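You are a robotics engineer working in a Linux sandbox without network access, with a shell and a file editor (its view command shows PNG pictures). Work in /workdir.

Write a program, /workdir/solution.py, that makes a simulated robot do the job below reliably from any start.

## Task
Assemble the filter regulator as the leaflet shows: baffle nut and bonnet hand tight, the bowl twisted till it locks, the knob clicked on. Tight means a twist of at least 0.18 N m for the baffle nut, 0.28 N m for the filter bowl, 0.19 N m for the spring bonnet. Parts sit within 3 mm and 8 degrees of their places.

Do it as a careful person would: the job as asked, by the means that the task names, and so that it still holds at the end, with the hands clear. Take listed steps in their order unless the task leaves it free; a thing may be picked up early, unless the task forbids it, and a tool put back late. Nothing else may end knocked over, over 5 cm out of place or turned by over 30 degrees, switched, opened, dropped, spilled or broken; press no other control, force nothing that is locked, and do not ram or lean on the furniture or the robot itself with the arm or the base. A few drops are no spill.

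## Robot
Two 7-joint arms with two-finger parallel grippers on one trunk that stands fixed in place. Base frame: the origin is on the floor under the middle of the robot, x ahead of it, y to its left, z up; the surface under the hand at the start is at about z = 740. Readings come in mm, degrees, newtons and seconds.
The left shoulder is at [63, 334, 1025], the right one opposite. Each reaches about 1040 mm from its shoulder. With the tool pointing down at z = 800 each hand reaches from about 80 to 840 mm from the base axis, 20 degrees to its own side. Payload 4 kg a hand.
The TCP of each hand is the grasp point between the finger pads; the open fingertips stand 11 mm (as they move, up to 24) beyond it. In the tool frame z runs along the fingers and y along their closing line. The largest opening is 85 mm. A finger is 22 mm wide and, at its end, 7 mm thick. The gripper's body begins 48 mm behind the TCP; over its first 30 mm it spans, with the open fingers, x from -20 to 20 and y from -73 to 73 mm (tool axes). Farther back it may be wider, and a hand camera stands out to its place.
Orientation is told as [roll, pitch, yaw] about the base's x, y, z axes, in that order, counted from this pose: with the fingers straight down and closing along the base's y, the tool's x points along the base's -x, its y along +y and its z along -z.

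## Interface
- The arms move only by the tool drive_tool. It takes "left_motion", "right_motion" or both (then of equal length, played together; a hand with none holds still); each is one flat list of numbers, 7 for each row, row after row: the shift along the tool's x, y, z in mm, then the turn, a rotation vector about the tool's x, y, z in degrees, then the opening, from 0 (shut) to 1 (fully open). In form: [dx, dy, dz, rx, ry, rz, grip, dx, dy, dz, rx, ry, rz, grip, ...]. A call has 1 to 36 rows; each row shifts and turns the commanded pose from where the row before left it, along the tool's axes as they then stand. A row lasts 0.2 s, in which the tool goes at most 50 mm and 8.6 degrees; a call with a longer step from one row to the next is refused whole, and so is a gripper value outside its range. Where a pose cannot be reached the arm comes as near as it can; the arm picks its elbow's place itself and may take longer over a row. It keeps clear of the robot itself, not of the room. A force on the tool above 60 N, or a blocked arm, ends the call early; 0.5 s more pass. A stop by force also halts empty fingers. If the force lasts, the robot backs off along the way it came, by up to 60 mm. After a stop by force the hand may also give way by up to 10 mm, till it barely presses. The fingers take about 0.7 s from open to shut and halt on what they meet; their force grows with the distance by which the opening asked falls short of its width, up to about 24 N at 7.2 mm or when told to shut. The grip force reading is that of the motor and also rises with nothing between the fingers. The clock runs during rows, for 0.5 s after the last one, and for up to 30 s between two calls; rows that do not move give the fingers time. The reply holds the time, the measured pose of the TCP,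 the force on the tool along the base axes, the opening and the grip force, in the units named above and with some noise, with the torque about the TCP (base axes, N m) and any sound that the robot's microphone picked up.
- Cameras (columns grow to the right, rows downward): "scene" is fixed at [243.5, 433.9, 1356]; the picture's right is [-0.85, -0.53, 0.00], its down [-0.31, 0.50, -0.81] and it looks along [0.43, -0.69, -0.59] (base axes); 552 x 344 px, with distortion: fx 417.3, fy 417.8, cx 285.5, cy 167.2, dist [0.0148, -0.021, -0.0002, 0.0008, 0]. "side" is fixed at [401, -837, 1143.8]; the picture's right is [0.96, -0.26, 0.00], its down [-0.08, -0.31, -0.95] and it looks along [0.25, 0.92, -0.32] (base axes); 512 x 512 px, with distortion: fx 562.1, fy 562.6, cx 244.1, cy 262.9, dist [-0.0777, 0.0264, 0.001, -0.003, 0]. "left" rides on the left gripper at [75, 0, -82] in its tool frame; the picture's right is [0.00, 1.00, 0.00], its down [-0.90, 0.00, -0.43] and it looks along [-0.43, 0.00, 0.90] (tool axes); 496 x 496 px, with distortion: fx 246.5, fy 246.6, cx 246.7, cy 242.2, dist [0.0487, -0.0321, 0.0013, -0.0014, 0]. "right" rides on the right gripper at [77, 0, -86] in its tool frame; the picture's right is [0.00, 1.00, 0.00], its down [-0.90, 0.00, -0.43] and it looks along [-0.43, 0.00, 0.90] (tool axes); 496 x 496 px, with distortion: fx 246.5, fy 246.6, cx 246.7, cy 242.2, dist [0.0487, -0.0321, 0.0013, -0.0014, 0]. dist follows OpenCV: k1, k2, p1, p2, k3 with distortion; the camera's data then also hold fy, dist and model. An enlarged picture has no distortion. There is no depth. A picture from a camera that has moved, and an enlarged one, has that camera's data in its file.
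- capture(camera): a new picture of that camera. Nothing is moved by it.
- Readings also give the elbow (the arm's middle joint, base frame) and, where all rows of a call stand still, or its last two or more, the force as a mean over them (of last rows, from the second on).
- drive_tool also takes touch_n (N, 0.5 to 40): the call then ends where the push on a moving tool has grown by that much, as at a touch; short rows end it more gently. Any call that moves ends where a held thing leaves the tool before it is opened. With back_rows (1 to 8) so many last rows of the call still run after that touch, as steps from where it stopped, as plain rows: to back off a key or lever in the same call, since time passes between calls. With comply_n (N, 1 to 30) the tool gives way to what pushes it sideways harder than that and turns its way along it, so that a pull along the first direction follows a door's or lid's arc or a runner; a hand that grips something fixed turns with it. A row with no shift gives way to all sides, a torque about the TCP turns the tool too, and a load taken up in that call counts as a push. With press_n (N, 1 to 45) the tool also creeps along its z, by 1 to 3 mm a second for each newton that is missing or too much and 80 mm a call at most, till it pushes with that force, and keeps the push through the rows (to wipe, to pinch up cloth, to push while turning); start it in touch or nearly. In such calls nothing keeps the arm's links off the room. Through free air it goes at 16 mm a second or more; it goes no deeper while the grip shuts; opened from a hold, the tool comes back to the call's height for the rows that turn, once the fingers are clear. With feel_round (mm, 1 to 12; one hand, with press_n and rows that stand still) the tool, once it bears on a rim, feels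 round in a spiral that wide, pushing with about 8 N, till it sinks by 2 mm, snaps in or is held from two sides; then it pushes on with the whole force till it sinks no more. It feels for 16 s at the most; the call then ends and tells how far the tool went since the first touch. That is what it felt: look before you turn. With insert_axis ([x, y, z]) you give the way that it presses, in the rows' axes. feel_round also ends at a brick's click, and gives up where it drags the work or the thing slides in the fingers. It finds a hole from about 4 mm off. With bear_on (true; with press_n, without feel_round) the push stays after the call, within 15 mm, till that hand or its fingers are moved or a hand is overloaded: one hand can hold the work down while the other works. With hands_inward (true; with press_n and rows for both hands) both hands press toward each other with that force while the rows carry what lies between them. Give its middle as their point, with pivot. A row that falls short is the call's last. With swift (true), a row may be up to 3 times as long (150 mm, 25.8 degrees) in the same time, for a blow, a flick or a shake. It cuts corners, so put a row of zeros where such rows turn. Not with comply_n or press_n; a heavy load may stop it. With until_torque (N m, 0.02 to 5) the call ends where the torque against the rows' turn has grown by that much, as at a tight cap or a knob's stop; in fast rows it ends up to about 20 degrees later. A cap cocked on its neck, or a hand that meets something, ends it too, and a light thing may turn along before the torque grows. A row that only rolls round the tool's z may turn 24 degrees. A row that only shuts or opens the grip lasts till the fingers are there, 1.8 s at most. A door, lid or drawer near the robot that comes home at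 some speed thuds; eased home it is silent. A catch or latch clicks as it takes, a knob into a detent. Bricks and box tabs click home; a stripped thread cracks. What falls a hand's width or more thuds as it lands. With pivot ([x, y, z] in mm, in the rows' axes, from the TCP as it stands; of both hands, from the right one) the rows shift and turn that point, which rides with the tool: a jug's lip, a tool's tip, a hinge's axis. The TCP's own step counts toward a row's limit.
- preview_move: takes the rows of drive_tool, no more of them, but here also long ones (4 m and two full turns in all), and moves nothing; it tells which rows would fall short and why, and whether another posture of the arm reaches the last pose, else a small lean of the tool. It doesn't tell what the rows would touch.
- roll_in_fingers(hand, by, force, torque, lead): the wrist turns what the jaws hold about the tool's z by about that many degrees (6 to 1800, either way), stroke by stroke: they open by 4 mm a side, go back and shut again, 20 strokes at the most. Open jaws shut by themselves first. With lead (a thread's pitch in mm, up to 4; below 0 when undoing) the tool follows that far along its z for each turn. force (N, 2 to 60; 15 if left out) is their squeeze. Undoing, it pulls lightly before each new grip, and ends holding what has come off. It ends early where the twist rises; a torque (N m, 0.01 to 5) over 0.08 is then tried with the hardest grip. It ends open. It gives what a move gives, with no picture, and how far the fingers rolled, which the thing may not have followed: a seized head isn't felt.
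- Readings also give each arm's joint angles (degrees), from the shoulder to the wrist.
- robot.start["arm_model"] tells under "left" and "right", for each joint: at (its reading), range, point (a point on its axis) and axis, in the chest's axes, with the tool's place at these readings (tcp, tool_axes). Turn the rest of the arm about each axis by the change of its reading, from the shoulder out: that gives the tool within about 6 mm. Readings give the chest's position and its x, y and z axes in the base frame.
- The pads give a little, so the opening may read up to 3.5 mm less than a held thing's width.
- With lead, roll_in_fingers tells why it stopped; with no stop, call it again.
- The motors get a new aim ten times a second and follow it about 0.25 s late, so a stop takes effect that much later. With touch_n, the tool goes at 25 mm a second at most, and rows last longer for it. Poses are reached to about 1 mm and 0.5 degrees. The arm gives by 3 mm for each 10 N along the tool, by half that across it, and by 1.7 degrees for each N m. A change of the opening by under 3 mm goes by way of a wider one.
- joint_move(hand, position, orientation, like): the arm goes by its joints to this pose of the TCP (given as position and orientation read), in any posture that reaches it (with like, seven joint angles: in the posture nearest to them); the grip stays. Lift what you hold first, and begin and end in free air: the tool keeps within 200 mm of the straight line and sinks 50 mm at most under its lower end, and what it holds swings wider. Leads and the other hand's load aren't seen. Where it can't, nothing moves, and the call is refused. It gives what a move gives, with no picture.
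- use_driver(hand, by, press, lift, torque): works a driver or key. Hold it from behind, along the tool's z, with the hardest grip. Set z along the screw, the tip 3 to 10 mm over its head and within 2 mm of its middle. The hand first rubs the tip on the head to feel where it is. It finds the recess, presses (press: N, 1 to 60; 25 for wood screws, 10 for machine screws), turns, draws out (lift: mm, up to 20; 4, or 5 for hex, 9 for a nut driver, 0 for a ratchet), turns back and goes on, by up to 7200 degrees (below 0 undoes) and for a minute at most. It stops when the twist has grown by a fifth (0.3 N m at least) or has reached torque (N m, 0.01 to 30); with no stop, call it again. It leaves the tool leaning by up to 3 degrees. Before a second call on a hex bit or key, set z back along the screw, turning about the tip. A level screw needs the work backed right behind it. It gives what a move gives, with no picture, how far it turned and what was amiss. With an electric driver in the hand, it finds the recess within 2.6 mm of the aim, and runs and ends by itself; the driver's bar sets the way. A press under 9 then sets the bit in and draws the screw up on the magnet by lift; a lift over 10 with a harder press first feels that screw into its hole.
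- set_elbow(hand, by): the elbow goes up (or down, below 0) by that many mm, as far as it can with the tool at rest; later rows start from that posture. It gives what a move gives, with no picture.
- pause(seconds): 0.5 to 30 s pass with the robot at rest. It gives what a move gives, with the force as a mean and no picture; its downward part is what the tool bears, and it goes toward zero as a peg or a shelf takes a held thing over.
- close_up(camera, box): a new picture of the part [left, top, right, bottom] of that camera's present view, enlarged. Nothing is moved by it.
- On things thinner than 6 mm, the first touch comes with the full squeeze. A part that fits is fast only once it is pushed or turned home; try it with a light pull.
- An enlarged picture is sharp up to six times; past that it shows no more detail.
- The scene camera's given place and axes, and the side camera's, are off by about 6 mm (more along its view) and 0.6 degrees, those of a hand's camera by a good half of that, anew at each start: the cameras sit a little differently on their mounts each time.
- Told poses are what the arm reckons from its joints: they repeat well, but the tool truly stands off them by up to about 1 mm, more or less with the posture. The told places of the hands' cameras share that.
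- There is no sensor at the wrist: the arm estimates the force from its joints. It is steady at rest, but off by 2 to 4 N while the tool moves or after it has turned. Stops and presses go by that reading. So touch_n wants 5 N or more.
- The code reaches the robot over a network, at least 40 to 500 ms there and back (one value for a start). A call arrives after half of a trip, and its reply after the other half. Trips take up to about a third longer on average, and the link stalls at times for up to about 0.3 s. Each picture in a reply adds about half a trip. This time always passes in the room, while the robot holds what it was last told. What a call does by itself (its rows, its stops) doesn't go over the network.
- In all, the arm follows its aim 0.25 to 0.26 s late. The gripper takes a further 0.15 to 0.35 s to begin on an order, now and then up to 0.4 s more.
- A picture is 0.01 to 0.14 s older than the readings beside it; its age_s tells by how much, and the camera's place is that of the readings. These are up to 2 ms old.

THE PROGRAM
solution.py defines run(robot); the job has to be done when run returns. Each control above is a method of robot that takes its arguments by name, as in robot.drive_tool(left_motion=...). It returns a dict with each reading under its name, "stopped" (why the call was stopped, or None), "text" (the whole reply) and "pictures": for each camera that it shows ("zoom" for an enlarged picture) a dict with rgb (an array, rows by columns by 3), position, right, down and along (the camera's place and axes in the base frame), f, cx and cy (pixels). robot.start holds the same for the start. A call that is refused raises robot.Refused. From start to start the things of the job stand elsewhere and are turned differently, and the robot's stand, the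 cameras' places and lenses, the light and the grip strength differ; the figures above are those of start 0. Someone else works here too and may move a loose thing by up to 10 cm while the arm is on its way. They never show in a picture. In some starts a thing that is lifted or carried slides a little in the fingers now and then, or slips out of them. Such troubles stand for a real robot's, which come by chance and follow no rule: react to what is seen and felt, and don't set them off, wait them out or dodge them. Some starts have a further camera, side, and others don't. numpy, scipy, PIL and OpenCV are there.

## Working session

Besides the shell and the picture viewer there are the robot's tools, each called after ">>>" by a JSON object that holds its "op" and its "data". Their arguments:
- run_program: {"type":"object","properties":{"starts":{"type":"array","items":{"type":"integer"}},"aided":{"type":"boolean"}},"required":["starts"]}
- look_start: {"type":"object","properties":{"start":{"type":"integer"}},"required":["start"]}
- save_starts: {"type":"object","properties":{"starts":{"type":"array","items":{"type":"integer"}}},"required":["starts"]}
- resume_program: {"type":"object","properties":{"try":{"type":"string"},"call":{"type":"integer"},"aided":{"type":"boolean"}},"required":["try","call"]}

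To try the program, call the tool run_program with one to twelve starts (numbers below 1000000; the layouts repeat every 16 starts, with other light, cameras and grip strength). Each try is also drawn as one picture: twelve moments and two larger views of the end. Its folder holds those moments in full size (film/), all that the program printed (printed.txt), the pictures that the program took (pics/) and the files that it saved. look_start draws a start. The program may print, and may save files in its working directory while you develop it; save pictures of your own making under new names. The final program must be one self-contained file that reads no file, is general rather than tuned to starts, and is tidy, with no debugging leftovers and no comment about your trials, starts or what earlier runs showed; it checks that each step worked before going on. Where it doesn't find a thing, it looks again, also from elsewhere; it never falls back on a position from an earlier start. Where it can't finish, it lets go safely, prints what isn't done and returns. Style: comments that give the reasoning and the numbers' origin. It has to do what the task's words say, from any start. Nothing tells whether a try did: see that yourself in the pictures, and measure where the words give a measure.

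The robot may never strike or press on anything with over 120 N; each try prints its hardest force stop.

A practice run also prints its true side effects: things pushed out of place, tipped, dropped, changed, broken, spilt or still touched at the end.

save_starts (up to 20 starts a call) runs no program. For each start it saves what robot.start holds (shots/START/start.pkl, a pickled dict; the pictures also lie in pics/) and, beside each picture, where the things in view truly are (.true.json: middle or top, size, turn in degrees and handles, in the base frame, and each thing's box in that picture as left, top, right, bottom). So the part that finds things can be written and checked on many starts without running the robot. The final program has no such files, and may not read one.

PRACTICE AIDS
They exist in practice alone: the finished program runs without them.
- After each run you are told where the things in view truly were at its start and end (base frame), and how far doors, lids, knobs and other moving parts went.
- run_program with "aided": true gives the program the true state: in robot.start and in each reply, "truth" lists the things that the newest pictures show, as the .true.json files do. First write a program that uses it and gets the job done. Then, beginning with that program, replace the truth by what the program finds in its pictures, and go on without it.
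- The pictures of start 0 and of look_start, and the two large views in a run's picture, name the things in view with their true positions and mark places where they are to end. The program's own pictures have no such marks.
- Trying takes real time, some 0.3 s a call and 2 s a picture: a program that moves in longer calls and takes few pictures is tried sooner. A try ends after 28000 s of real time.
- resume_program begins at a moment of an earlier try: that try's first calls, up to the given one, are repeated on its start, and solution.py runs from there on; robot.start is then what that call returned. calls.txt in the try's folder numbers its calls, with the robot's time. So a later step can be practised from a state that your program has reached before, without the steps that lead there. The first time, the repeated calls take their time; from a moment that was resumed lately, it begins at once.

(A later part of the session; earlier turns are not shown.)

>>> {"op": "run_program", "data": {"starts": [4,6,7,8,9,10,11,12,13,14,15,16], "aided": true}}

```text
start 4: the program ran to its end; ended at 1133 s after 579 calls; force stops 0; side effects: none; picture: runs/020_start4/film.png
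truly, at the start (base frame, mm): regulator head middle [694.0, -67.0, 783.0], turned 19.0 degrees; swirl ring middle [662.0, 34.0, 746.0], turned 80.0 degrees; filter element middle [593.0, 38.0, 756.0], turned 142.0 degrees; valve poppet middle [759.0, 62.0, 749.0], turned -177.0 degrees; diaphragm middle [668.0, -251.0, 748.0], turned -140.0 degrees; range spring middle [580.0, 103.0, 756.0], turned 164.0 degrees; baffle nut middle [561.0, 153.0, 745.0], turned -180.0 degrees; filter bowl middle [678.0, 139.0, 781.0], turned 3.0 degrees; spring bonnet middle [570.0, -171.0, 765.0], turned -88.0 degrees; setting knob middle [734.0, -159.0, 751.0], turned 94.0 degrees; coil spring middle [588.0, 300.0, 747.0], turned 120.0 degrees; cylinder cap middle [664.0, 266.0, 744.0], turned -55.0 degrees; coil spring middle [592.0, 350.0, 747.0], turned 50.0 degrees; cylinder cap middle [660.0, 338.0, 744.0], turned -90.0 degrees; coil spring middle [588.0, 400.0, 747.0], turned -20.0 degrees; cylinder cap middle [742.0, 266.0, 744.0], turned 15.0 degrees
truly, at the end (base frame, mm): regulator head middle [568.0, -32.0, 783.0], turned 90.0 degrees; swirl ring middle [569.0, -72.0, 782.0], turned 77.0 degrees; filter element middle [568.0, -72.0, 801.0], turned 142.0 degrees; valve poppet middle [568.0, 9.0, 767.0], turned -140.0 degrees; diaphragm middle [567.0, 8.0, 784.0], turned -177.0 degrees; range spring middle [567.0, 7.0, 796.0], turned -155.0 degrees; baffle nut middle [568.0, -72.0, 822.0], turned 180.0 degrees; filter bowl middle [568.0, -72.0, 817.0], turned -87.0 degrees; spring bonnet middle [568.0, 8.0, 802.0], turned 93.0 degrees; setting knob middle [568.0, 8.0, 827.0], turned 105.0 degrees; coil spring middle [588.0, 400.0, 747.0], turned -20.0 degrees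; coil spring middle [592.0, 450.0, 747.0], turned -90.0 degrees; coil spring middle [592.0, 350.0, 747.0], turned 50.0 degrees; thin piston middle [592.0, 510.0, 750.0], turned -90.0 degrees; switching valve middle [595.0, -548.0, 773.0], turned -90.0 degrees; coil spring middle [588.0, 300.0, 747.0], turned 120.0 degrees
The baffle nut is tight: 0.52 N m measured, 0.18 asked.
The filter bowl is tight: 0.89 N m measured, 0.28 asked.
Looking again: the spring bonnet is not seated.
The spring bonnet is tight: 0.47 N m measured, 0.19 asked.
The filter regulator is assembled.

start 6: the program ran to its end; ended at 978 s after 504 calls; force stops 0; side effects: none; picture: runs/020_start6/film.png
truly, at the start (base frame, mm): regulator head middle [699.0, -22.0, 783.0], turned 74.0 degrees; swirl ring middle [513.0, 72.0, 746.0], turned -125.0 degrees; filter element middle [682.0, -206.0, 756.0], turned -5.0 degrees; valve poppet middle [764.0, -183.0, 749.0], turned -142.0 degrees; diaphragm middle [589.0, 25.0, 748.0], turned 172.0 degrees; range spring middle [561.0, -40.0, 756.0], turned -17.0 degrees; baffle nut middle [707.0, 152.0, 745.0], turned -163.0 degrees; filter bowl middle [555.0, 222.0, 781.0], turned 51.0 degrees; spring bonnet middle [493.0, -100.0, 765.0], turned 104.0 degrees; setting knob middle [604.0, -225.0, 751.0], turned 114.0 degrees; coil spring middle [538.0, 350.0, 747.0], turned 120.0 degrees; switching valve middle [545.0, -498.0, 773.0], turned -90.0 degrees; cylinder cap middle [614.0, 316.0, 744.0], turned -55.0 degrees; coil spring middle [542.0, 400.0, 747.0], turned 50.0 degrees; switching valve middle [633.0, -498.0, 773.0], turned -90.0 degrees; cylinder cap middle [610.0, 388.0, 744.0], turned -90.0 degrees
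truly, at the end (base frame, mm): regulator head middle [652.0, -32.0, 783.0], turned -101.0 degrees; swirl ring middle [660.0, 7.0, 782.0], turned -125.0 degrees; filter element middle [659.0, 8.0, 801.0], turned -6.0 degrees; valve poppet middle [644.0, -72.0, 767.0], turned 163.0 degrees; diaphragm middle [644.0, -71.0, 784.0], turned 176.0 degrees; range spring middle [645.0, -71.0, 796.0], turned 3.0 degrees; baffle nut middle [660.0, 7.0, 822.0], turned 171.0 degrees; filter bowl middle [660.0, 7.0, 817.0], turned -39.0 degrees; spring bonnet middle [644.0, -71.0, 802.0], turned -77.0 degrees; setting knob middle [644.0, -71.0, 827.0], turned 114.0 degrees; coil spring middle [538.0, 450.0, 747.0], turned -20.0 degrees; coil spring middle [542.0, 400.0, 747.0], turned 50.0 degrees; switching valve middle [545.0, -498.0, 773.0], turned -90.0 degrees; coil spring middle [538.0, 350.0, 747.0], turned 120.0 degrees; coil spring middle [542.0, 500.0, 747.0], turned -90.0 degrees; switching valve middle [545.0, -562.0, 773.0], turned -90.0 degrees
The baffle nut is tight: 0.33 N m measured, 0.18 asked.
The filter bowl is tight: 1.06 N m measured, 0.28 asked.
The spring bonnet is tight: 0.40 N m measured, 0.19 asked.
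The filter regulator is assembled.

start 7: the program ran to its end; ended at 1946 s after 904 calls; force stops 0; side effects: none; picture: runs/020_start7/film.png
truly, at the start (base frame, mm): regulator head middle [722.0, -90.0, 783.0], turned 73.0 degrees; swirl ring middle [609.0, -279.0, 746.0], turned 86.0 degrees; filter element middle [661.0, 136.0, 756.0], turned 122.0 degrees; valve poppet middle [754.0, 30.0, 749.0], turned -88.0 degrees; diaphragm middle [575.0, 161.0, 748.0], turned -11.0 degrees; range spring middle [763.0, 72.0, 756.0], turned -36.0 degrees; baffle nut middle [687.0, 50.0, 745.0], turned -144.0 degrees; filter bowl middle [572.0, -23.0, 781.0], turned -46.0 degrees; spring bonnet middle [463.0, -149.0, 765.0], turned -61.0 degrees; setting knob middle [666.0, -260.0, 751.0], turned 29.0 degrees; coil spring middle [538.0, 300.0, 747.0], turned 120.0 degrees; cylinder cap middle [614.0, 266.0, 744.0], turned -55.0 degrees; coil spring middle [542.0, 350.0, 747.0], turned 50.0 degrees; cylinder cap middle [610.0, 338.0, 744.0], turned -90.0 degrees; coil spring middle [538.0, 400.0, 747.0], turned -20.0 degrees; cylinder cap middle [692.0, 266.0, 744.0], turned 15.0 degrees
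truly, at the end (base frame, mm): regulator head middle [502.0, 27.0, 783.0], turned 89.0 degrees; swirl ring middle [501.0, -13.0, 782.0], turned 85.0 degrees; filter element middle [501.0, -14.0, 801.0], turned 121.0 degrees; valve poppet middle [503.0, 67.0, 767.0], turned -45.0 degrees; diaphragm middle [503.0, 67.0, 784.0], turned 28.0 degrees; range spring middle [503.0, 67.0, 796.0], turned 4.0 degrees; baffle nut middle [501.0, -13.0, 822.0], turned -161.0 degrees; filter bowl middle [501.0, -13.0, 817.0], turned -136.0 degrees; spring bonnet middle [503.0, 67.0, 807.0], turned -61.0 degrees; setting knob middle [666.0, -260.0, 751.0], turned 29.0 degrees; coil spring middle [538.0, 400.0, 747.0], turned -20.0 degrees; coil spring middle [542.0, 450.0, 747.0], turned -90.0 degrees; coil spring middle [542.0, 350.0, 747.0], turned 50.0 degrees; thin piston middle [542.0, 510.0, 750.0], turned -90.0 degrees; switching valve middle [545.0, -548.0, 773.0], turned -90.0 degrees; coil spring middle [538.0, 300.0, 747.0], turned 120.0 degrees
The baffle nut is tight: 0.25 N m measured, 0.18 asked.
The filter bowl is tight: 0.86 N m measured, 0.28 asked.
Looking again: the spring bonnet is not seated.
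Looking again: the spring bonnet is not seated.
Looking again: the spring bonnet is not seated.
Looking again: the spring bonnet is not seated.
Looking again: the spring bonnet is not seated.
Looking again: the spring bonnet is not seated.
Looking again: the spring bonnet is not seated.
Looking again: the spring bonnet is not seated.
Looking again: the spring bonnet is not seated.
Looking again: the spring bonnet is not seated.
Looking again: the spring bonnet is not seated.
Looking again: the spring bonnet is not seated.
Looking again: the spring bonnet is not seated.
Looking again: the spring bonnet is not seated.
Looking again: the spring bonnet is not seated.
Not done: spring bonnet, setting knob.

start 8: the program ran to its end; ended at 995 s after 499 calls; force stops 0; side effects: none; picture: runs/020_start8/film.png
truly, at the start (base frame, mm): regulator head middle [691.0, 89.0, 783.0], turned -162.0 degrees; swirl ring middle [749.0, 193.0, 746.0], turned -111.0 degrees; filter element middle [566.0, -34.0, 756.0], turned 8.0 degrees; valve poppet middle [555.0, 74.0, 749.0], turned 64.0 degrees; diaphragm middle [625.0, -25.0, 748.0], turned 177.0 degrees; range spring middle [552.0, 157.0, 756.0], turned -57.0 degrees; baffle nut middle [727.0, 252.0, 745.0], turned 94.0 degrees; filter bowl middle [632.0, 242.0, 781.0], turned -170.0 degrees; spring bonnet middle [589.0, -226.0, 765.0], turned 75.0 degrees; setting knob middle [727.0, -173.0, 751.0], turned 49.0 degrees; coil spring middle [588.0, 350.0, 747.0], turned 120.0 degrees; switching valve middle [595.0, -498.0, 773.0], turned -90.0 degrees; cylinder cap middle [664.0, 316.0, 744.0], turned -55.0 degrees; coil spring middle [592.0, 400.0, 747.0], turned 50.0 degrees; switching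 valve middle [683.0, -498.0, 773.0], turned -90.0 degrees; cylinder cap middle [660.0, 388.0, 744.0], turned -90.0 degrees
truly, at the end (base frame, mm): regulator head middle [611.0, 99.0, 783.0], turned -90.0 degrees; swirl ring middle [610.0, 139.0, 782.0], turned -107.0 degrees; filter element middle [610.0, 139.0, 801.0], turned 8.0 degrees; valve poppet middle [610.0, 59.0, 767.0], turned 112.0 degrees; diaphragm middle [611.0, 59.0, 784.0], turned 136.0 degrees; range spring middle [611.0, 59.0, 796.0], turned -38.0 degrees; baffle nut middle [611.0, 139.0, 822.0], turned 88.0 degrees; filter bowl middle [611.0, 139.0, 817.0], turned 100.0 degrees; spring bonnet middle [611.0, 59.0, 802.0], turned -105.0 degrees; setting knob middle [611.0, 59.0, 827.0], turned 49.0 degrees; coil spring middle [588.0, 450.0, 747.0], turned -20.0 degrees; coil spring middle [592.0, 400.0, 747.0], turned 50.0 degrees; switching valve middle [595.0, -498.0, 773.0], turned -90.0 degrees; coil spring middle [588.0, 350.0, 747.0], turned 120.0 degrees; coil spring middle [592.0, 500.0, 747.0], turned -90.0 degrees; switching valve middle [595.0, -562.0, 773.0], turned -90.0 degrees
The baffle nut is tight: 0.35 N m measured, 0.18 asked.
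The filter bowl is tight: 1.16 N m measured, 0.28 asked.
The spring bonnet is tight: 0.29 N m measured, 0.19 asked.
The filter regulator is assembled.

start 9: the program ran to its end; ended at 974 s after 503 calls; force stops 0; side effects: none; picture: runs/020_start9/film.png
truly, at the start (base frame, mm): regulator head middle [729.0, -105.0, 783.0], turned -101.0 degrees; swirl ring middle [623.0, -151.0, 746.0], turned 37.0 degrees; filter element middle [574.0, -86.0, 756.0], turned 123.0 degrees; valve poppet middle [602.0, 106.0, 749.0], turned 146.0 degrees; diaphragm middle [548.0, -9.0, 748.0], turned 147.0 degrees; range spring middle [686.0, 55.0, 756.0], turned -129.0 degrees; baffle nut middle [550.0, 68.0, 745.0], turned 72.0 degrees; filter bowl middle [532.0, -186.0, 781.0], turned -19.0 degrees; spring bonnet middle [568.0, -323.0, 765.0], turned 96.0 degrees; setting knob middle [691.0, -279.0, 751.0], turned -131.0 degrees; coil spring middle [538.0, 250.0, 747.0], turned 120.0 degrees; cylinder cap middle [614.0, 216.0, 744.0], turned -55.0 degrees; coil spring middle [542.0, 300.0, 747.0], turned 50.0 degrees; cylinder cap middle [610.0, 288.0, 744.0], turned -90.0 degrees; coil spring middle [538.0, 350.0, 747.0], turned -20.0 degrees; cylinder cap middle [692.0, 216.0, 744.0], turned 15.0 degrees
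truly, at the end (base frame, mm): regulator head middle [638.0, -1.0, 783.0], turned 108.0 degrees; swirl ring middle [651.0, -39.0, 782.0], turned 34.0 degrees; filter element middle [651.0, -39.0, 801.0], turned 121.0 degrees; valve poppet middle [625.0, 37.0, 767.0], turned 55.0 degrees; diaphragm middle [625.0, 37.0, 784.0], turned 126.0 degrees; range spring middle [626.0, 37.0, 796.0], turned -150.0 degrees; baffle nut middle [651.0, -39.0, 822.0], turned 52.0 degrees; filter bowl middle [651.0, -39.0, 817.0], turned -104.0 degrees; spring bonnet middle [626.0, 37.0, 802.0], turned -82.0 degrees; setting knob middle [626.0, 37.0, 827.0], turned -131.0 degrees; coil spring middle [542.0, 400.0, 747.0], turned -90.0 degrees; thin piston middle [542.0, 460.0, 750.0], turned -90.0 degrees; coil spring middle [538.0, 350.0, 747.0], turned -20.0 degrees; coil spring middle [542.0, 300.0, 747.0], turned 50.0 degrees; switching valve middle [545.0, -598.0, 773.0], turned -90.0 degrees; coil spring middle [538.0, 250.0, 747.0], turned 120.0 degrees
The baffle nut is tight: 0.24 N m measured, 0.18 asked.
Looking again: the filter bowl is not where it was.
The filter bowl is tight: 0.60 N m measured, 0.28 asked.
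The spring bonnet is tight: 0.30 N m measured, 0.19 asked.
The filter regulator is assembled.

start 10: the program ran to its end; ended at 1117 s after 525 calls; force stops 0; side effects: none; picture: runs/020_start10/film.png
truly, at the start (base frame, mm): regulator head middle [729.0, 34.0, 783.0], turned -79.0 degrees; swirl ring middle [638.0, 288.0, 746.0], turned -13.0 degrees; filter element middle [572.0, 100.0, 756.0], turned -159.0 degrees; valve poppet middle [629.0, 131.0, 749.0], turned 124.0 degrees; diaphragm middle [615.0, -48.0, 748.0], turned -52.0 degrees; range spring middle [675.0, -211.0, 756.0], turned 24.0 degrees; baffle nut middle [511.0, 71.0, 745.0], turned 134.0 degrees; filter bowl middle [710.0, 231.0, 781.0], turned -75.0 degrees; spring bonnet middle [695.0, -145.0, 765.0], turned -90.0 degrees; setting knob middle [544.0, -75.0, 751.0], turned 63.0 degrees; coil spring middle [538.0, 400.0, 747.0], turned 120.0 degrees; cylinder cap middle [614.0, 366.0, 744.0], turned -55.0 degrees; switching valve middle [545.0, -448.0, 773.0], turned -90.0 degrees; coil spring middle [542.0, 450.0, 747.0], turned 50.0 degrees; cylinder cap middle [692.0, 366.0, 744.0], turned 15.0 degrees; switching valve middle [633.0, -448.0, 773.0], turned -90.0 degrees
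truly, at the end (base frame, mm): regulator head middle [512.0, -61.0, 783.0], turned -90.0 degrees; swirl ring middle [512.0, -22.0, 782.0], turned -12.0 degrees; filter element middle [512.0, -22.0, 801.0], turned -159.0 degrees; valve poppet middle [512.0, -102.0, 767.0], turned 167.0 degrees; diaphragm middle [512.0, -101.0, 784.0], turned -112.0 degrees; range spring middle [512.0, -100.0, 796.0], turned -16.0 degrees; baffle nut middle [512.0, -21.0, 822.0], turned 119.0 degrees; filter bowl middle [512.0, -21.0, 817.0], turned -165.0 degrees; spring bonnet middle [512.0, -101.0, 802.0], turned 95.0 degrees; setting knob middle [512.0, -101.0, 827.0], turned 63.0 degrees; switching valve middle [545.0, -448.0, 773.0], turned -90.0 degrees; coil spring middle [538.0, 400.0, 747.0], turned 120.0 degrees; coil spring middle [542.0, 450.0, 747.0], turned 50.0 degrees; switching valve middle [545.0, -512.0, 773.0], turned -90.0 degrees; coil spring middle [538.0, 500.0, 747.0], turned -20.0 degrees; cylinder cap middle [610.0, 438.0, 744.0], turned -90.0 degrees
The baffle nut is tight: 0.27 N m measured, 0.18 asked.
The filter bowl is tight: 0.73 N m measured, 0.28 asked.
The spring bonnet is tight: 0.33 N m measured, 0.19 asked.
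The filter regulator is assembled.

start 11: the program ran to its end; ended at 1112 s after 575 calls; force stops 0; side effects: none; picture: runs/020_start11/film.png
truly, at the start (base frame, mm): regulator head middle [707.0, 32.0, 783.0], turned -119.0 degrees; swirl ring middle [738.0, 180.0, 746.0], turned 73.0 degrees; filter element middle [567.0, 228.0, 756.0], turned -153.0 degrees; valve poppet middle [758.0, -109.0, 749.0], turned -143.0 degrees; diaphragm middle [558.0, 7.0, 748.0], turned -156.0 degrees; range spring middle [569.0, 76.0, 756.0], turned -155.0 degrees; baffle nut middle [655.0, 210.0, 745.0], turned 54.0 degrees; filter bowl middle [590.0, -157.0, 781.0], turned -58.0 degrees; spring bonnet middle [631.0, -246.0, 765.0], turned 130.0 degrees; setting knob middle [742.0, -164.0, 751.0], turned 77.0 degrees; coil spring middle [588.0, 350.0, 747.0], turned 120.0 degrees; coil spring middle [592.0, 400.0, 747.0], turned 50.0 degrees; cylinder cap middle [664.0, 316.0, 744.0], turned -55.0 degrees; coil spring middle [588.0, 450.0, 747.0], turned -20.0 degrees; cylinder cap middle [660.0, 388.0, 744.0], turned -90.0 degrees; coil spring middle [592.0, 500.0, 747.0], turned -90.0 degrees
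truly, at the end (base frame, mm): regulator head middle [642.0, 39.0, 783.0], turned -81.0 degrees; swirl ring middle [635.0, 79.0, 782.0], turned 70.0 degrees; filter element middle [635.0, 78.0, 801.0], turned -153.0 degrees; valve poppet middle [647.0, 0.0, 767.0], turned -174.0 degrees; diaphragm middle [648.0, -1.0, 784.0], turned -107.0 degrees; range spring middle [648.0, -1.0, 796.0], turned -156.0 degrees; baffle nut middle [635.0, 79.0, 822.0], turned 34.0 degrees; filter bowl middle [635.0, 79.0, 817.0], turned -149.0 degrees; spring bonnet middle [648.0, 0.0, 802.0], turned -50.0 degrees; setting knob middle [648.0, 0.0, 827.0], turned 75.0 degrees; coil spring middle [588.0, 450.0, 747.0], turned -20.0 degrees; coil spring middle [592.0, 400.0, 747.0], turned 50.0 degrees; switching valve middle [595.0, -498.0, 773.0], turned -90.0 degrees; coil spring middle [588.0, 350.0, 747.0], turned 120.0 degrees; coil spring middle [592.0, 500.0, 747.0], turned -90.0 degrees; switching valve middle [595.0, -562.0, 773.0], turned -90.0 degrees
The baffle nut is tight: 0.32 N m measured, 0.18 asked.
The filter bowl is tight: 0.88 N m measured, 0.28 asked.
The spring bonnet is tight: 0.32 N m measured, 0.19 asked.
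The filter regulator is assembled.

start 12: the program ran to its end; ended at 1165 s after 542 calls; force stops 0; side effects: none; picture: runs/020_start12/film.png
truly, at the start (base frame, mm): regulator head middle [709.0, -74.0, 783.0], turned 5.0 degrees; swirl ring middle [581.0, 83.0, 746.0], turned 32.0 degrees; filter element middle [679.0, 165.0, 756.0], turned -172.0 degrees; valve poppet middle [654.0, 70.0, 749.0], turned -30.0 degrees; diaphragm middle [799.0, -163.0, 748.0], turned -94.0 degrees; range spring middle [632.0, -276.0, 756.0], turned -168.0 degrees; baffle nut middle [734.0, 188.0, 745.0], turned -145.0 degrees; filter bowl middle [546.0, -135.0, 781.0], turned 70.0 degrees; spring bonnet middle [693.0, -172.0, 765.0], turned -25.0 degrees; setting knob middle [737.0, 104.0, 751.0], turned -69.0 degrees; coil spring middle [588.0, 300.0, 747.0], turned 120.0 degrees; cylinder cap middle [664.0, 266.0, 744.0], turned -55.0 degrees; coil spring middle [592.0, 350.0, 747.0], turned 50.0 degrees; cylinder cap middle [660.0, 338.0, 744.0], turned -90.0 degrees; coil spring middle [588.0, 400.0, 747.0], turned -20.0 degrees; cylinder cap middle [742.0, 266.0, 744.0], turned 15.0 degrees
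truly, at the end (base frame, mm): regulator head middle [582.0, -38.0, 783.0], turned 119.0 degrees; swirl ring middle [601.0, -74.0, 782.0], turned 52.0 degrees; filter element middle [600.0, -74.0, 801.0], turned -173.0 degrees; valve poppet middle [562.0, -3.0, 767.0], turned -50.0 degrees; range spring middle [562.0, -3.0, 796.0], turned -178.0 degrees; baffle nut middle [601.0, -73.0, 822.0], turned -161.0 degrees; filter bowl middle [601.0, -73.0, 817.0], turned -20.0 degrees; spring bonnet middle [562.0, -3.0, 802.0], turned 155.0 degrees; setting knob middle [562.0, -3.0, 827.0], turned -69.0 degrees; coil spring middle [588.0, 400.0, 747.0], turned -20.0 degrees; coil spring middle [592.0, 450.0, 747.0], turned -90.0 degrees; coil spring middle [592.0, 350.0, 747.0], turned 50.0 degrees; thin piston middle [592.0, 510.0, 750.0], turned -90.0 degrees; switching valve middle [595.0, -548.0, 773.0], turned -90.0 degrees; coil spring middle [588.0, 300.0, 747.0], turned 120.0 degrees; cylinder cap middle [660.0, 338.0, 744.0], turned -90.0 degrees
Looking again: the swirl ring is not where it was.
The baffle nut is tight: 0.34 N m measured, 0.18 asked.
The filter bowl is tight: 0.79 N m measured, 0.28 asked.
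The spring bonnet is tight: 0.43 N m measured, 0.19 asked.
The filter regulator is assembled.

start 13: the program ran to its end; ended at 1104 s after 570 calls; force stops 0; side effects: none; picture: runs/020_start13/film.png
truly, at the start (base frame, mm): regulator head middle [719.0, -16.0, 783.0], turned 9.0 degrees; swirl ring middle [714.0, 93.0, 746.0], turned 122.0 degrees; filter element middle [699.0, 299.0, 756.0], turned -54.0 degrees; valve poppet middle [558.0, 281.0, 749.0], turned 153.0 degrees; diaphragm middle [582.0, -125.0, 748.0], turned -82.0 degrees; range spring middle [599.0, 72.0, 756.0], turned 162.0 degrees; baffle nut middle [685.0, 237.0, 745.0], turned 70.0 degrees; filter bowl middle [764.0, 190.0, 781.0], turned -52.0 degrees; spring bonnet middle [755.0, -162.0, 765.0], turned 164.0 degrees; setting knob middle [602.0, 124.0, 751.0], turned -12.0 degrees; switching valve middle [595.0, -448.0, 773.0], turned -90.0 degrees; coil spring middle [588.0, 400.0, 747.0], turned 120.0 degrees; cylinder cap middle [664.0, 366.0, 744.0], turned -55.0 degrees; coil spring middle [592.0, 450.0, 747.0], turned 50.0 degrees; switching valve middle [683.0, -448.0, 773.0], turned -90.0 degrees; switching valve middle [595.0, -512.0, 773.0], turned -90.0 degrees
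truly, at the end (base frame, mm): regulator head middle [581.0, -30.0, 783.0], turned -60.0 degrees; swirl ring middle [561.0, 4.0, 782.0], turned 121.0 degrees; filter element middle [561.0, 4.0, 801.0], turned -54.0 degrees; valve poppet middle [601.0, -65.0, 767.0], turned 135.0 degrees; diaphragm middle [601.0, -65.0, 784.0], turned -90.0 degrees; range spring middle [600.0, -65.0, 796.0], turned 133.0 degrees; baffle nut middle [561.0, 4.0, 822.0], turned 52.0 degrees; filter bowl middle [561.0, 4.0, 817.0], turned -143.0 degrees; spring bonnet middle [601.0, -65.0, 802.0], turned -12.0 degrees; setting knob middle [601.0, -65.0, 827.0], turned -12.0 degrees; switching valve middle [595.0, -448.0, 773.0], turned -90.0 degrees; coil spring middle [588.0, 400.0, 747.0], turned 120.0 degrees; coil spring middle [592.0, 450.0, 747.0], turned 50.0 degrees; switching valve middle [595.0, -512.0, 773.0], turned -90.0 degrees; coil spring middle [588.0, 500.0, 747.0], turned -20.0 degrees; coil spring middle [592.0, 550.0, 747.0], turned -90.0 degrees
The baffle nut is tight: 0.28 N m measured, 0.18 asked.
The filter bowl is tight: 0.63 N m measured, 0.28 asked.
The spring bonnet is tight: 0.33 N m measured, 0.19 asked.
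The filter regulator is assembled.

start 14: the program ran to its end; ended at 1339 s after 630 calls; force stops 0; side effects: none; picture: runs/020_start14/film.png
truly, at the start (base frame, mm): regulator head middle [680.0, 19.0, 783.0], turned -91.0 degrees; swirl ring middle [521.0, 95.0, 746.0], turned 40.0 degrees; filter element middle [602.0, 58.0, 756.0], turned 108.0 degrees; valve poppet middle [659.0, -141.0, 749.0], turned -152.0 degrees; diaphragm middle [539.0, -238.0, 748.0], turned -13.0 degrees; range spring middle [506.0, 3.0, 756.0], turned -117.0 degrees; baffle nut middle [582.0, -57.0, 745.0], turned 165.0 degrees; filter bowl middle [599.0, 118.0, 781.0], turned 88.0 degrees; spring bonnet middle [687.0, -219.0, 765.0], turned -176.0 degrees; setting knob middle [518.0, -97.0, 751.0], turned 98.0 degrees; switching valve middle [545.0, -498.0, 773.0], turned -90.0 degrees; coil spring middle [538.0, 350.0, 747.0], turned 120.0 degrees; switching valve middle [633.0, -498.0, 773.0], turned -90.0 degrees; cylinder cap middle [614.0, 316.0, 744.0], turned -55.0 degrees; switching valve middle [545.0, -562.0, 773.0], turned -90.0 degrees; coil spring middle [542.0, 400.0, 747.0], turned 50.0 degrees
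truly, at the end (base frame, mm): regulator head middle [672.0, 10.0, 783.0], turned -100.0 degrees; swirl ring middle [680.0, 50.0, 782.0], turned 28.0 degrees; filter element middle [680.0, 50.0, 801.0], turned 108.0 degrees; valve poppet middle [665.0, -29.0, 767.0], turned 170.0 degrees; diaphragm middle [665.0, -29.0, 784.0], turned -63.0 degrees; range spring middle [665.0, -29.0, 796.0], turned -167.0 degrees; baffle nut middle [679.0, 49.0, 822.0], turned 147.0 degrees; filter bowl middle [679.0, 49.0, 817.0], turned -2.0 degrees; spring bonnet middle [665.0, -29.0, 802.0], turned 4.0 degrees; setting knob middle [665.0, -29.0, 827.0], turned 98.0 degrees; coil spring middle [538.0, 450.0, 747.0], turned -20.0 degrees; coil spring middle [542.0, 400.0, 747.0], turned 50.0 degrees; switching valve middle [545.0, -498.0, 773.0], turned -90.0 degrees; coil spring middle [538.0, 350.0, 747.0], turned 120.0 degrees; coil spring middle [542.0, 500.0, 747.0], turned -90.0 degrees; switching valve middle [545.0, -562.0, 773.0], turned -90.0 degrees
Looking again: the head is not where it was.
Looking again: the head is not where it was.
Looking again: the head is not where it was.
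Looking again: the head is not where it was.
The baffle nut is tight: 0.28 N m measured, 0.18 asked.
Looking again: the filter bowl does not go on.
The filter bowl is tight: 1.07 N m measured, 0.28 asked.
The spring bonnet is tight: 0.39 N m measured, 0.19 asked.
The filter regulator is assembled.

start 15: the program ran to its end; ended at 1478 s after 641 calls; force stops 0; side effects: none; picture: runs/020_start15/film.png
truly, at the start (base frame, mm): regulator head middle [723.0, -138.0, 783.0], turned -89.0 degrees; swirl ring middle [606.0, -287.0, 746.0], turned -4.0 degrees; filter element middle [594.0, 141.0, 756.0], turned -117.0 degrees; valve poppet middle [628.0, -161.0, 749.0], turned -74.0 degrees; diaphragm middle [596.0, -225.0, 748.0], turned -103.0 degrees; range spring middle [652.0, -7.0, 756.0], turned 75.0 degrees; baffle nut middle [584.0, 53.0, 745.0], turned 96.0 degrees; filter bowl middle [655.0, 67.0, 781.0], turned 34.0 degrees; spring bonnet middle [720.0, -304.0, 765.0], turned 11.0 degrees; setting knob middle [786.0, -88.0, 751.0], turned -88.0 degrees; coil spring middle [588.0, 250.0, 747.0], turned 120.0 degrees; cylinder cap middle [664.0, 216.0, 744.0], turned -55.0 degrees; coil spring middle [592.0, 300.0, 747.0], turned 50.0 degrees; cylinder cap middle [660.0, 288.0, 744.0], turned -90.0 degrees; cylinder cap middle [742.0, 216.0, 744.0], turned 15.0 degrees; coil spring middle [588.0, 350.0, 747.0], turned -20.0 degrees
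truly, at the end (base frame, mm): regulator head middle [548.0, -80.0, 783.0], turned -90.0 degrees; swirl ring middle [548.0, -40.0, 782.0], turned 1.0 degrees; filter element middle [548.0, -40.0, 801.0], turned -116.0 degrees; valve poppet middle [549.0, -121.0, 767.0], turned -105.0 degrees; diaphragm middle [548.0, -120.0, 784.0], turned 63.0 degrees; range spring middle [549.0, -120.0, 796.0], turned 45.0 degrees; baffle nut middle [548.0, -40.0, 822.0], turned 81.0 degrees; filter bowl middle [548.0, -40.0, 817.0], turned -56.0 degrees; spring bonnet middle [548.0, -120.0, 802.0], turned -172.0 degrees; setting knob middle [548.0, -120.0, 827.0], turned -88.0 degrees; coil spring middle [592.0, 400.0, 747.0], turned -90.0 degrees; thin piston middle [592.0, 460.0, 750.0], turned -90.0 degrees; coil spring middle [588.0, 350.0, 747.0], turned -20.0 degrees; coil spring middle [592.0, 300.0, 747.0], turned 50.0 degrees; switching valve middle [595.0, -598.0, 773.0], turned -90.0 degrees; coil spring middle [588.0, 250.0, 747.0], turned 120.0 degrees
The baffle nut is tight: 0.30 N m measured, 0.18 asked.
The filter bowl is tight: 0.68 N m measured, 0.28 asked.
Looking again: the diaphragm slipped out of the fingers.
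Looking again: the diaphragm is not seated.
Looking again: the diaphragm does not go on.
Looking again: the diaphragm does not go on.
The spring bonnet is tight: 0.34 N m measured, 0.19 asked.
The filter regulator is assembled.

start 16: the program ran to its end; ended at 1243 s after 1084 calls; force stops 0; side effects: none; picture: runs/020_start16/film.png
truly, at the start (base frame, mm): regulator head middle [708.0, -194.0, 783.0], turned 72.0 degrees; swirl ring middle [558.0, -44.0, 746.0], turned -140.0 degrees; filter element middle [725.0, 16.0, 756.0], turned -125.0 degrees; valve poppet middle [644.0, -79.0, 749.0], turned 94.0 degrees; diaphragm middle [602.0, -181.0, 748.0], turned -178.0 degrees; range spring middle [502.0, -199.0, 756.0], turned -37.0 degrees; baffle nut middle [603.0, 73.0, 745.0], turned -170.0 degrees; filter bowl middle [518.0, 106.0, 781.0], turned -92.0 degrees; spring bonnet middle [713.0, -334.0, 765.0], turned -100.0 degrees; setting knob middle [589.0, -251.0, 751.0], turned 164.0 degrees; coil spring middle [538.0, 250.0, 747.0], turned 120.0 degrees; cylinder cap middle [614.0, 216.0, 744.0], turned -55.0 degrees; coil spring middle [542.0, 300.0, 747.0], turned 50.0 degrees; cylinder cap middle [610.0, 288.0, 744.0], turned -90.0 degrees; switching valve middle [545.0, -598.0, 773.0], turned -90.0 degrees; cylinder cap middle [692.0, 216.0, 744.0], turned 15.0 degrees
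truly, at the end (base frame, mm): regulator head middle [659.0, 31.0, 783.0], turned -100.0 degrees; swirl ring middle [666.0, 70.0, 782.0], turned -143.0 degrees; filter element middle [666.0, 70.0, 801.0], turned -125.0 degrees; valve poppet middle [659.0, -82.0, 746.0], turned 68.0 degrees; diaphragm middle [602.0, -181.0, 748.0], turned -178.0 degrees; range spring middle [502.0, -199.0, 756.0], turned -37.0 degrees; baffle nut middle [666.0, 70.0, 822.0], turned 171.0 degrees; filter bowl middle [666.0, 70.0, 817.0], turned 178.0 degrees; spring bonnet middle [713.0, -334.0, 765.0], turned -100.0 degrees; setting knob middle [589.0, -251.0, 751.0], turned 164.0 degrees; coil spring middle [542.0, 400.0, 747.0], turned -90.0 degrees; thin piston middle [542.0, 460.0, 750.0], turned -90.0 degrees; coil spring middle [538.0, 350.0, 747.0], turned -20.0 degrees; coil spring middle [542.0, 300.0, 747.0], turned 50.0 degrees; switching valve middle [545.0, -598.0, 773.0], turned -90.0 degrees; coil spring middle [538.0, 250.0, 747.0], turned 120.0 degrees
The baffle nut is tight: 0.32 N m measured, 0.18 asked.
The filter bowl is tight: 0.54 N m measured, 0.28 asked.
Looking again: the valve poppet slipped out of the fingers.
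Looking again: the valve poppet is not seated.
Looking again: the valve poppet is nowhere to be seen.
Looking again: the valve poppet is nowhere to be seen.
Looking again: the valve poppet is nowhere to be seen.
Looking again: the valve poppet is nowhere to be seen.
Looking again: the valve poppet is nowhere to be seen.
Looking again: the valve poppet is nowhere to be seen.
Looking again: the valve poppet is nowhere to be seen.
Looking again: the valve poppet is nowhere to be seen.
Looking again: the valve poppet is nowhere to be seen.
Looking again: the valve poppet is nowhere to be seen.
Looking again: the valve poppet is nowhere to be seen.
Looking again: the valve poppet is nowhere to be seen.
Looking again: the valve poppet is nowhere to be seen.
Not done: valve poppet, diaphragm, range spring, spring bonnet, setting knob.
```

```bash
cd /workdir; python3 dev/sm.py runs/020_start{4,7,14,15,16} | grep -v 'nowhere' | cut -c1-330 | awk '!seen[substr($0,5)]++' | head -90
```

```text
== runs/020_start4

2 shift filter element left lean 0 gap
34 shift head right lean 0 gap Lleft[-0.19,0.39,-0.0]740.37 Lleft[0.0,-0.02,0.0]740.26 Lright[-0.49,-0.34,0.0]739.95 Lright[-0.02,-0.01,-0.0]740.05
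81 set on swirl ring left gap H[0.8,-0.1,0.0].74 FOOT 43.62 I[-0.0,-0.42,36.66]
102 set on filter element left gap H[0.1,-0.1,-0.0].58 HSLID(0.35)[0.2,-0.0,5.0].72 FOOT 44.62 I[0.0,-0.29,45.01]
136 set on baffle nut left gap H[-0.3,-0.1,-0.0].49 FOOT 82.88 I[-0.0,0.08,83.05] I[0.0,0.18,82.62] R970 R720 R270s .19 .35 .19 .52 .53 I[0.16,-0.08,76.82]
226 set on filter bowl left gap H[0.7,-0.1,0.0].54 H[-0.1,-0.2,0.0].49 FOOT 37.0 I[-0.0,0.1,38.3] I[0.0,0.11,38.19] .89 1.09 .87 I[0.11,-0.04,37.24]
308 shift valve poppet left lean 15 gap
330 set on valve poppet left gap H[-0.2,0.6,-0.0].38 H[0.8,-0.2,-0.0].36 FOOT 29.3 I[-0.17,0.2,18.35]
361 set on diaphragm right gap H[0.1,-0.2,0.0].55 FOOT 44.41 H[-0.6,0.4,0.0].54 FOOT 36.61 I[-0.06,-0.06,36.09]
397 set on range spring left gap H[0.6,0.9,-0.0].36 FOOT 40.21 I[0.13,-0.15,37.91]
424 set on spring bonnet right gap H[-0.0,-0.2,0.0].53 H[0.1,0.1,0.0].49 FOOT 41.29 I[0.01,0.1,40.83] I[0.53,-1.44,32.28]
465 !!  the spring bonnet is not seated I[-0.0,0.05,41.11] I[0.02,-0.04,42.34] R703s .48 .47 .36 I[-0.08,-0.0,36.98]
534 shift setting knob right lean 8 gap
552 set on setting knob right gap H[-0.3,-0.1,-0.0].62 FOOT 76.89 snap I[0.01,0.15,76.12]
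== runs/020_start7
2 shift head right lean -8 gap Lleft[-0.21,-0.25,0.0]740.74 Lleft[-0.01,0.01,0.0]740.76 Lright[-0.14,-0.29,0.0]740.21 Lright[-0.01,0.0,-0.0]740.27
63 set on swirl ring right gap H[0.6,0.0,0.0].74 FOOT 43.9 I[-0.01,0.28,35.36]
84 set on filter element left gap H[0.1,-0.1,-0.0].57 H[-0.0,0.0,-0.0].63 FOOT 45.09 I[0.01,-0.6,45.43]
118 set on baffle nut left gap H[0.5,-0.1,-0.0].5 FOOT 82.87 I[-0.0,0.03,82.55] I[-0.0,0.0,82.68] R970 R720 R296s .21 .16 .27 .21 .25 .16 .19 .25 I[0.12,-0.07,76.61]
211 set on filter bowl right gap H[0.1,0.2,0.0].49 H[0.0,-0.0,0.0].48 FOOT 36.8 I[0.0,-0.01,38.21] I[-0.0,0.0,38.19] .87 .86 .86 I[0.07,-0.02,37.32]
315 set on valve poppet left gap H[-0.2,0.4,-0.0].38 H[0.1,0.2,-0.0].35 FOOT 28.8 I[-0.27,0.31,18.94]
346 set on diaphragm left gap H[-0.3,-0.1,-0.0].57 FOOT 35.9 I[-0.16,0.19,36.35]
374 shift range spring left lean 15 gap
394 set on range spring left gap H[-0.2,-0.4,-0.0].28 FOOT 40.21 I[-0.23,0.27,41.21]
421 set on spring bonnet right gap H[-0.2,0.0,0.0].54 H[0.1,0.1,0.0].53 FOOT 41.12 I[-0.0,0.04,40.9] I[0.15,-0.38,40.38]
462 !!  the spring bonnet is not seated I[-0.0,0.03,41.01] I[0.11,-0.28,40.94]
493 !!  the spring bonnet is not seated I[-0.0,0.03,40.79] I[0.1,-0.26,41.01]
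524 !!  the spring bonnet is not seated I[0.0,-0.01,40.87] I[0.1,-0.25,41.03]
555 !!  the spring bonnet is not seated I[-0.0,0.02,40.94] I[0.1,-0.26,41.09]
586 !!  the spring bonnet is not seated I[-0.0,0.03,40.79] I[0.11,-0.3,40.95]
617 !!  the spring bonnet is not seated I[-0.0,0.03,40.8] I[0.1,-0.26,40.98]
648 !!  the spring bonnet is not seated I[-0.0,0.03,41.05] I[0.13,-0.32,40.92]
679 !!  the spring bonnet is not seated I[-0.0,0.03,41.07] I[0.17,-0.42,40.36]
710 !!  the spring bonnet is not seated I[-0.0,0.04,40.97] I[0.12,-0.29,40.93]
741 !!  the spring bonnet is not seated I[-0.0,0.04,40.99] I[0.1,-0.27,40.9]
772 !!  the spring bonnet is not seated I[-0.0,0.03,41.04] I[0.16,-0.43,40.32]
803 !!  the spring bonnet is not seated I[0.0,-0.0,40.9] I[0.1,-0.26,41.04]
834 !!  the spring bonnet is not seated I[0.0,-0.04,40.88] I[0.16,-0.41,40.27]
865 !!  the spring bonnet is not seated I[-0.0,0.06,41.1] I[0.11,-0.28,41.04]
896 !!  the spring bonnet is not seated
== runs/020_start14
28 !!  the head is not where it was
91 !!  the head is not where it was Lleft[-0.27,0.5,0.0]740.52 Lleft[-0.03,0.03,0.0]740.14 Lright[0.56,0.1,-0.0]739.07 Lright[-0.0,0.02,0.0]739.45
117 set on swirl ring left gap H[0.1,-0.1,0.0].77 FOOT 44.3 I[-0.01,0.43,37.15]
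138 shift head left lean 0 gap
164 set on filter element left gap H[0.4,-0.1,0.0].69 H[-0.0,0.0,0.0].71 FOOT 45.02 I[-0.01,0.63,45.66]
198 set on baffle nut left gap H[0.2,0.0,0.0].67 FOOT 82.87 I[-0.0,0.05,83.02] I[0.06,-0.16,83.08] R840 R720 R424s .34 .13 .27 .23 .28 I[-0.16,0.01,77.06]
289 set on filter bowl left gap H[0.5,-0.0,0.0].55 H[0.0,0.1,0.0].47 FOOT 45.08 H[-0.0,0.0,0.0].47 FOOT 44.79 H[-0.0,-0.0,0.0].46 FOOT 44.79
331 !!  the filter bowl does not go on
349 set on filter bowl left gap H[0.5,0.4,0.0].49 H[-0.0,-0.1,0.0].47 FOOT 44.81 H[0.1,0.0,0.0].47 FOOT 37.01 I[-0.07,0.08,37.85] I[0.03,-0.07,37.83] 1.09 1.04 1.07 I[-0.12,-0.01,37.63]
438 set on valve poppet right gap H[-0.4,-0.8,-0.0].34 H[-0.1,0.1,-0.0].35 FOOT 29.2 I[0.24,0.21,17.31]
469 set on diaphragm right gap H[0.1,-0.3,0.0].53 FOOT 35.78 I[0.24,0.21,35.83]
497 set on range spring right gap H[0.3,0.1,-0.0].38 FOOT 40.12 I[0.53,0.46,39.49]
524 set on spring bonnet right gap H[0.4,-0.4,0.0].49 H[0.0,0.0,0.0].43 FOOT 41.17 I[-0.0,0.08,41.04] I[-0.0,0.07,40.94] R706s .28 .13 .39 .43 I[0.0,-0.0,36.4]
604 set on setting knob right gap H[0.3,-0.1,0.0].67 FOOT 75.99 snap I[-0.0,0.04,76.1]
== runs/020_start15
2 shift head right lean 0 gap Lleft[-0.09,-0.21,-0.0]740.55 Lleft[-0.01,-0.03,-0.0]740.6 Lright[-0.24,0.05,-0.0]740.48 Lright[-0.02,0.01,-0.0]740.47
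57 set on swirl ring right gap H[-0.3,-0.1,-0.0].71 FOOT 42.99 I[-0.0,0.25,35.94]
79 set on filter element left gap HSLID(0.37)[0.3,-0.1,-0.3].61 H[0.0,0.0,0.0].67 FOOT 44.11 I[0.0,0.43,43.85]
113 set on baffle nut left gap H[-0.3,0.0,-0.0].41 FOOT 82.8 I[-0.0,-0.08,82.71] I[-0.0,0.01,82.88] R870 R720 R398s .3 .3 .23 .16 .05 .22 .43 I[-0.01,0.0,76.6]
205 set on filter bowl left gap H[0.3,-0.0,0.0].59 H[-0.0,-0.0,0.0].52 FOOT 36.99 I[-0.0,-0.04,38.19] I[0.01,-0.01,38.28] .68 .56 .73 I[0.04,0.0,37.9]
287 set on valve poppet right gap H[0.2,-0.2,-0.0].41 H[-0.0,0.0,-0.0].45 FOOT 29.0 I[0.06,0.07,19.01]
318 set on diaphragm right gap
334 !!  the diaphragm slipped out of the fingers I[-0.03,0.94,29.41]
346 !!  the diaphragm is not seated
350 set on diaphragm right gap H[0.2,-1.0,0.0].49 FOOT 43.6 HSLID(0.31)[-0.3,1.5,4.4].44 FOOT 44.01 H[-0.0,0.3,0.0].33 FOOT 41.31
387 !!  the diaphragm does not go on
403 set on diaphragm right gap H[-0.5,-0.6,-0.0].56 FOOT 43.8 H[0.1,0.7,0.0].44 FOOT 43.7 H[0.3,0.2,0.0].51 FOOT 43.91
456 set on diaphragm right gap H[-0.1,-0.2,0.0].57 FOOT 44.61 H[-0.1,0.3,0.0].59 FOOT 36.31 I[0.11,0.13,36.9]
491 set on range spring right gap H[-0.6,0.1,0.0].3 FOOT 40.41 I[0.43,0.52,41.0]
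518 set on spring bonnet right gap HSLID(0.19)[-0.4,0.7,-6.3].54 H[0.1,0.0,0.0].48 FOOT 41.35 I[-0.0,0.14,41.02] I[-0.0,0.16,41.08] R710s .34 .33 .37 I[0.2,-0.06,36.56]
597 shift setting knob right lean 15 gap
615 set on setting knob right gap H[-0.4,-0.1,0.0].73 FOOT 76.4 snap I[-0.0,0.19,76.19]
== runs/020_start16
2 shift filter element left lean 8 gap
38 shift head right lean 8 gap Lleft[0.34,-0.1,0.0]740.69 Lleft[0.01,0.0,0.0]740.73 Lright[-0.29,0.26,0.0]740.54 Lright[0.01,-0.04,0.0]739.98
86 set on swirl ring left gap H[0.1,0.1,0.0].74 FOOT 42.73 I[-0.02,0.37,35.56]
107 set on filter element left gap H[0.2,0.1,-0.0].61 H[-0.0,0.0,0.0].64 FOOT 44.83 I[0.02,-0.49,44.4]
141 set on baffle nut left gap HSLID(0.42)[0.3,0.0,1.6].55 FOOT 82.42 I[0.01,-0.15,82.7] I[-0.05,0.13,82.96] R850 R720 R399s .15 .15 .2 .12 .26 .32 .21 .15 .17 .06 .11 .11 .39 I[0.05,-0.02,76.71]
240 set on filter bowl left gap H[0.9,0.3,-0.0].57 H[0.0,0.0,-0.0].51 FOOT 37.47 I[0.0,-0.11,38.18] I[-0.02,0.05,38.08] .54 .56 .52 I[0.02,0.0,37.91]
322 set on valve poppet right gap
339 !!  the valve poppet slipped out of the fingers I[-0.25,3.59,10.76]
352 !!  the valve poppet is not seated
```

```bash
cd /workdir; ls; wc -l src/*; cat build.sh; ls runs | tail -20
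```

```text
build.sh
dev
lg.sh
mont.py
pics
runs
shots
solution.py
src
start0
  181 src/1_geometry.py
  186 src/2_vision.py
  109 src/3_parts.py
  240 src/4_hand.py
  160 src/5_bench.py
  150 src/6_plan.py
  415 src/7_job.py
 1441 total
#!/bin/bash
# ./build.sh [extra.py]  -> dev build ;  ./build.sh final -> the tidy program
cd /workdir
if [ "$1" = final ]; then cat src/*.py | grep -v '# DEV$' > solution.py
else cat src/*.py dev/devtools.py "$@" > solution.py; fi
017_start0
018_start0
019_start1
019_start2
019_start4
019_start5
019_start6
019_start7
020_start10
020_start11
020_start12
020_start13
020_start14
020_start15
020_start16
020_start4
020_start6
020_start7
020_start8
020_start9
```

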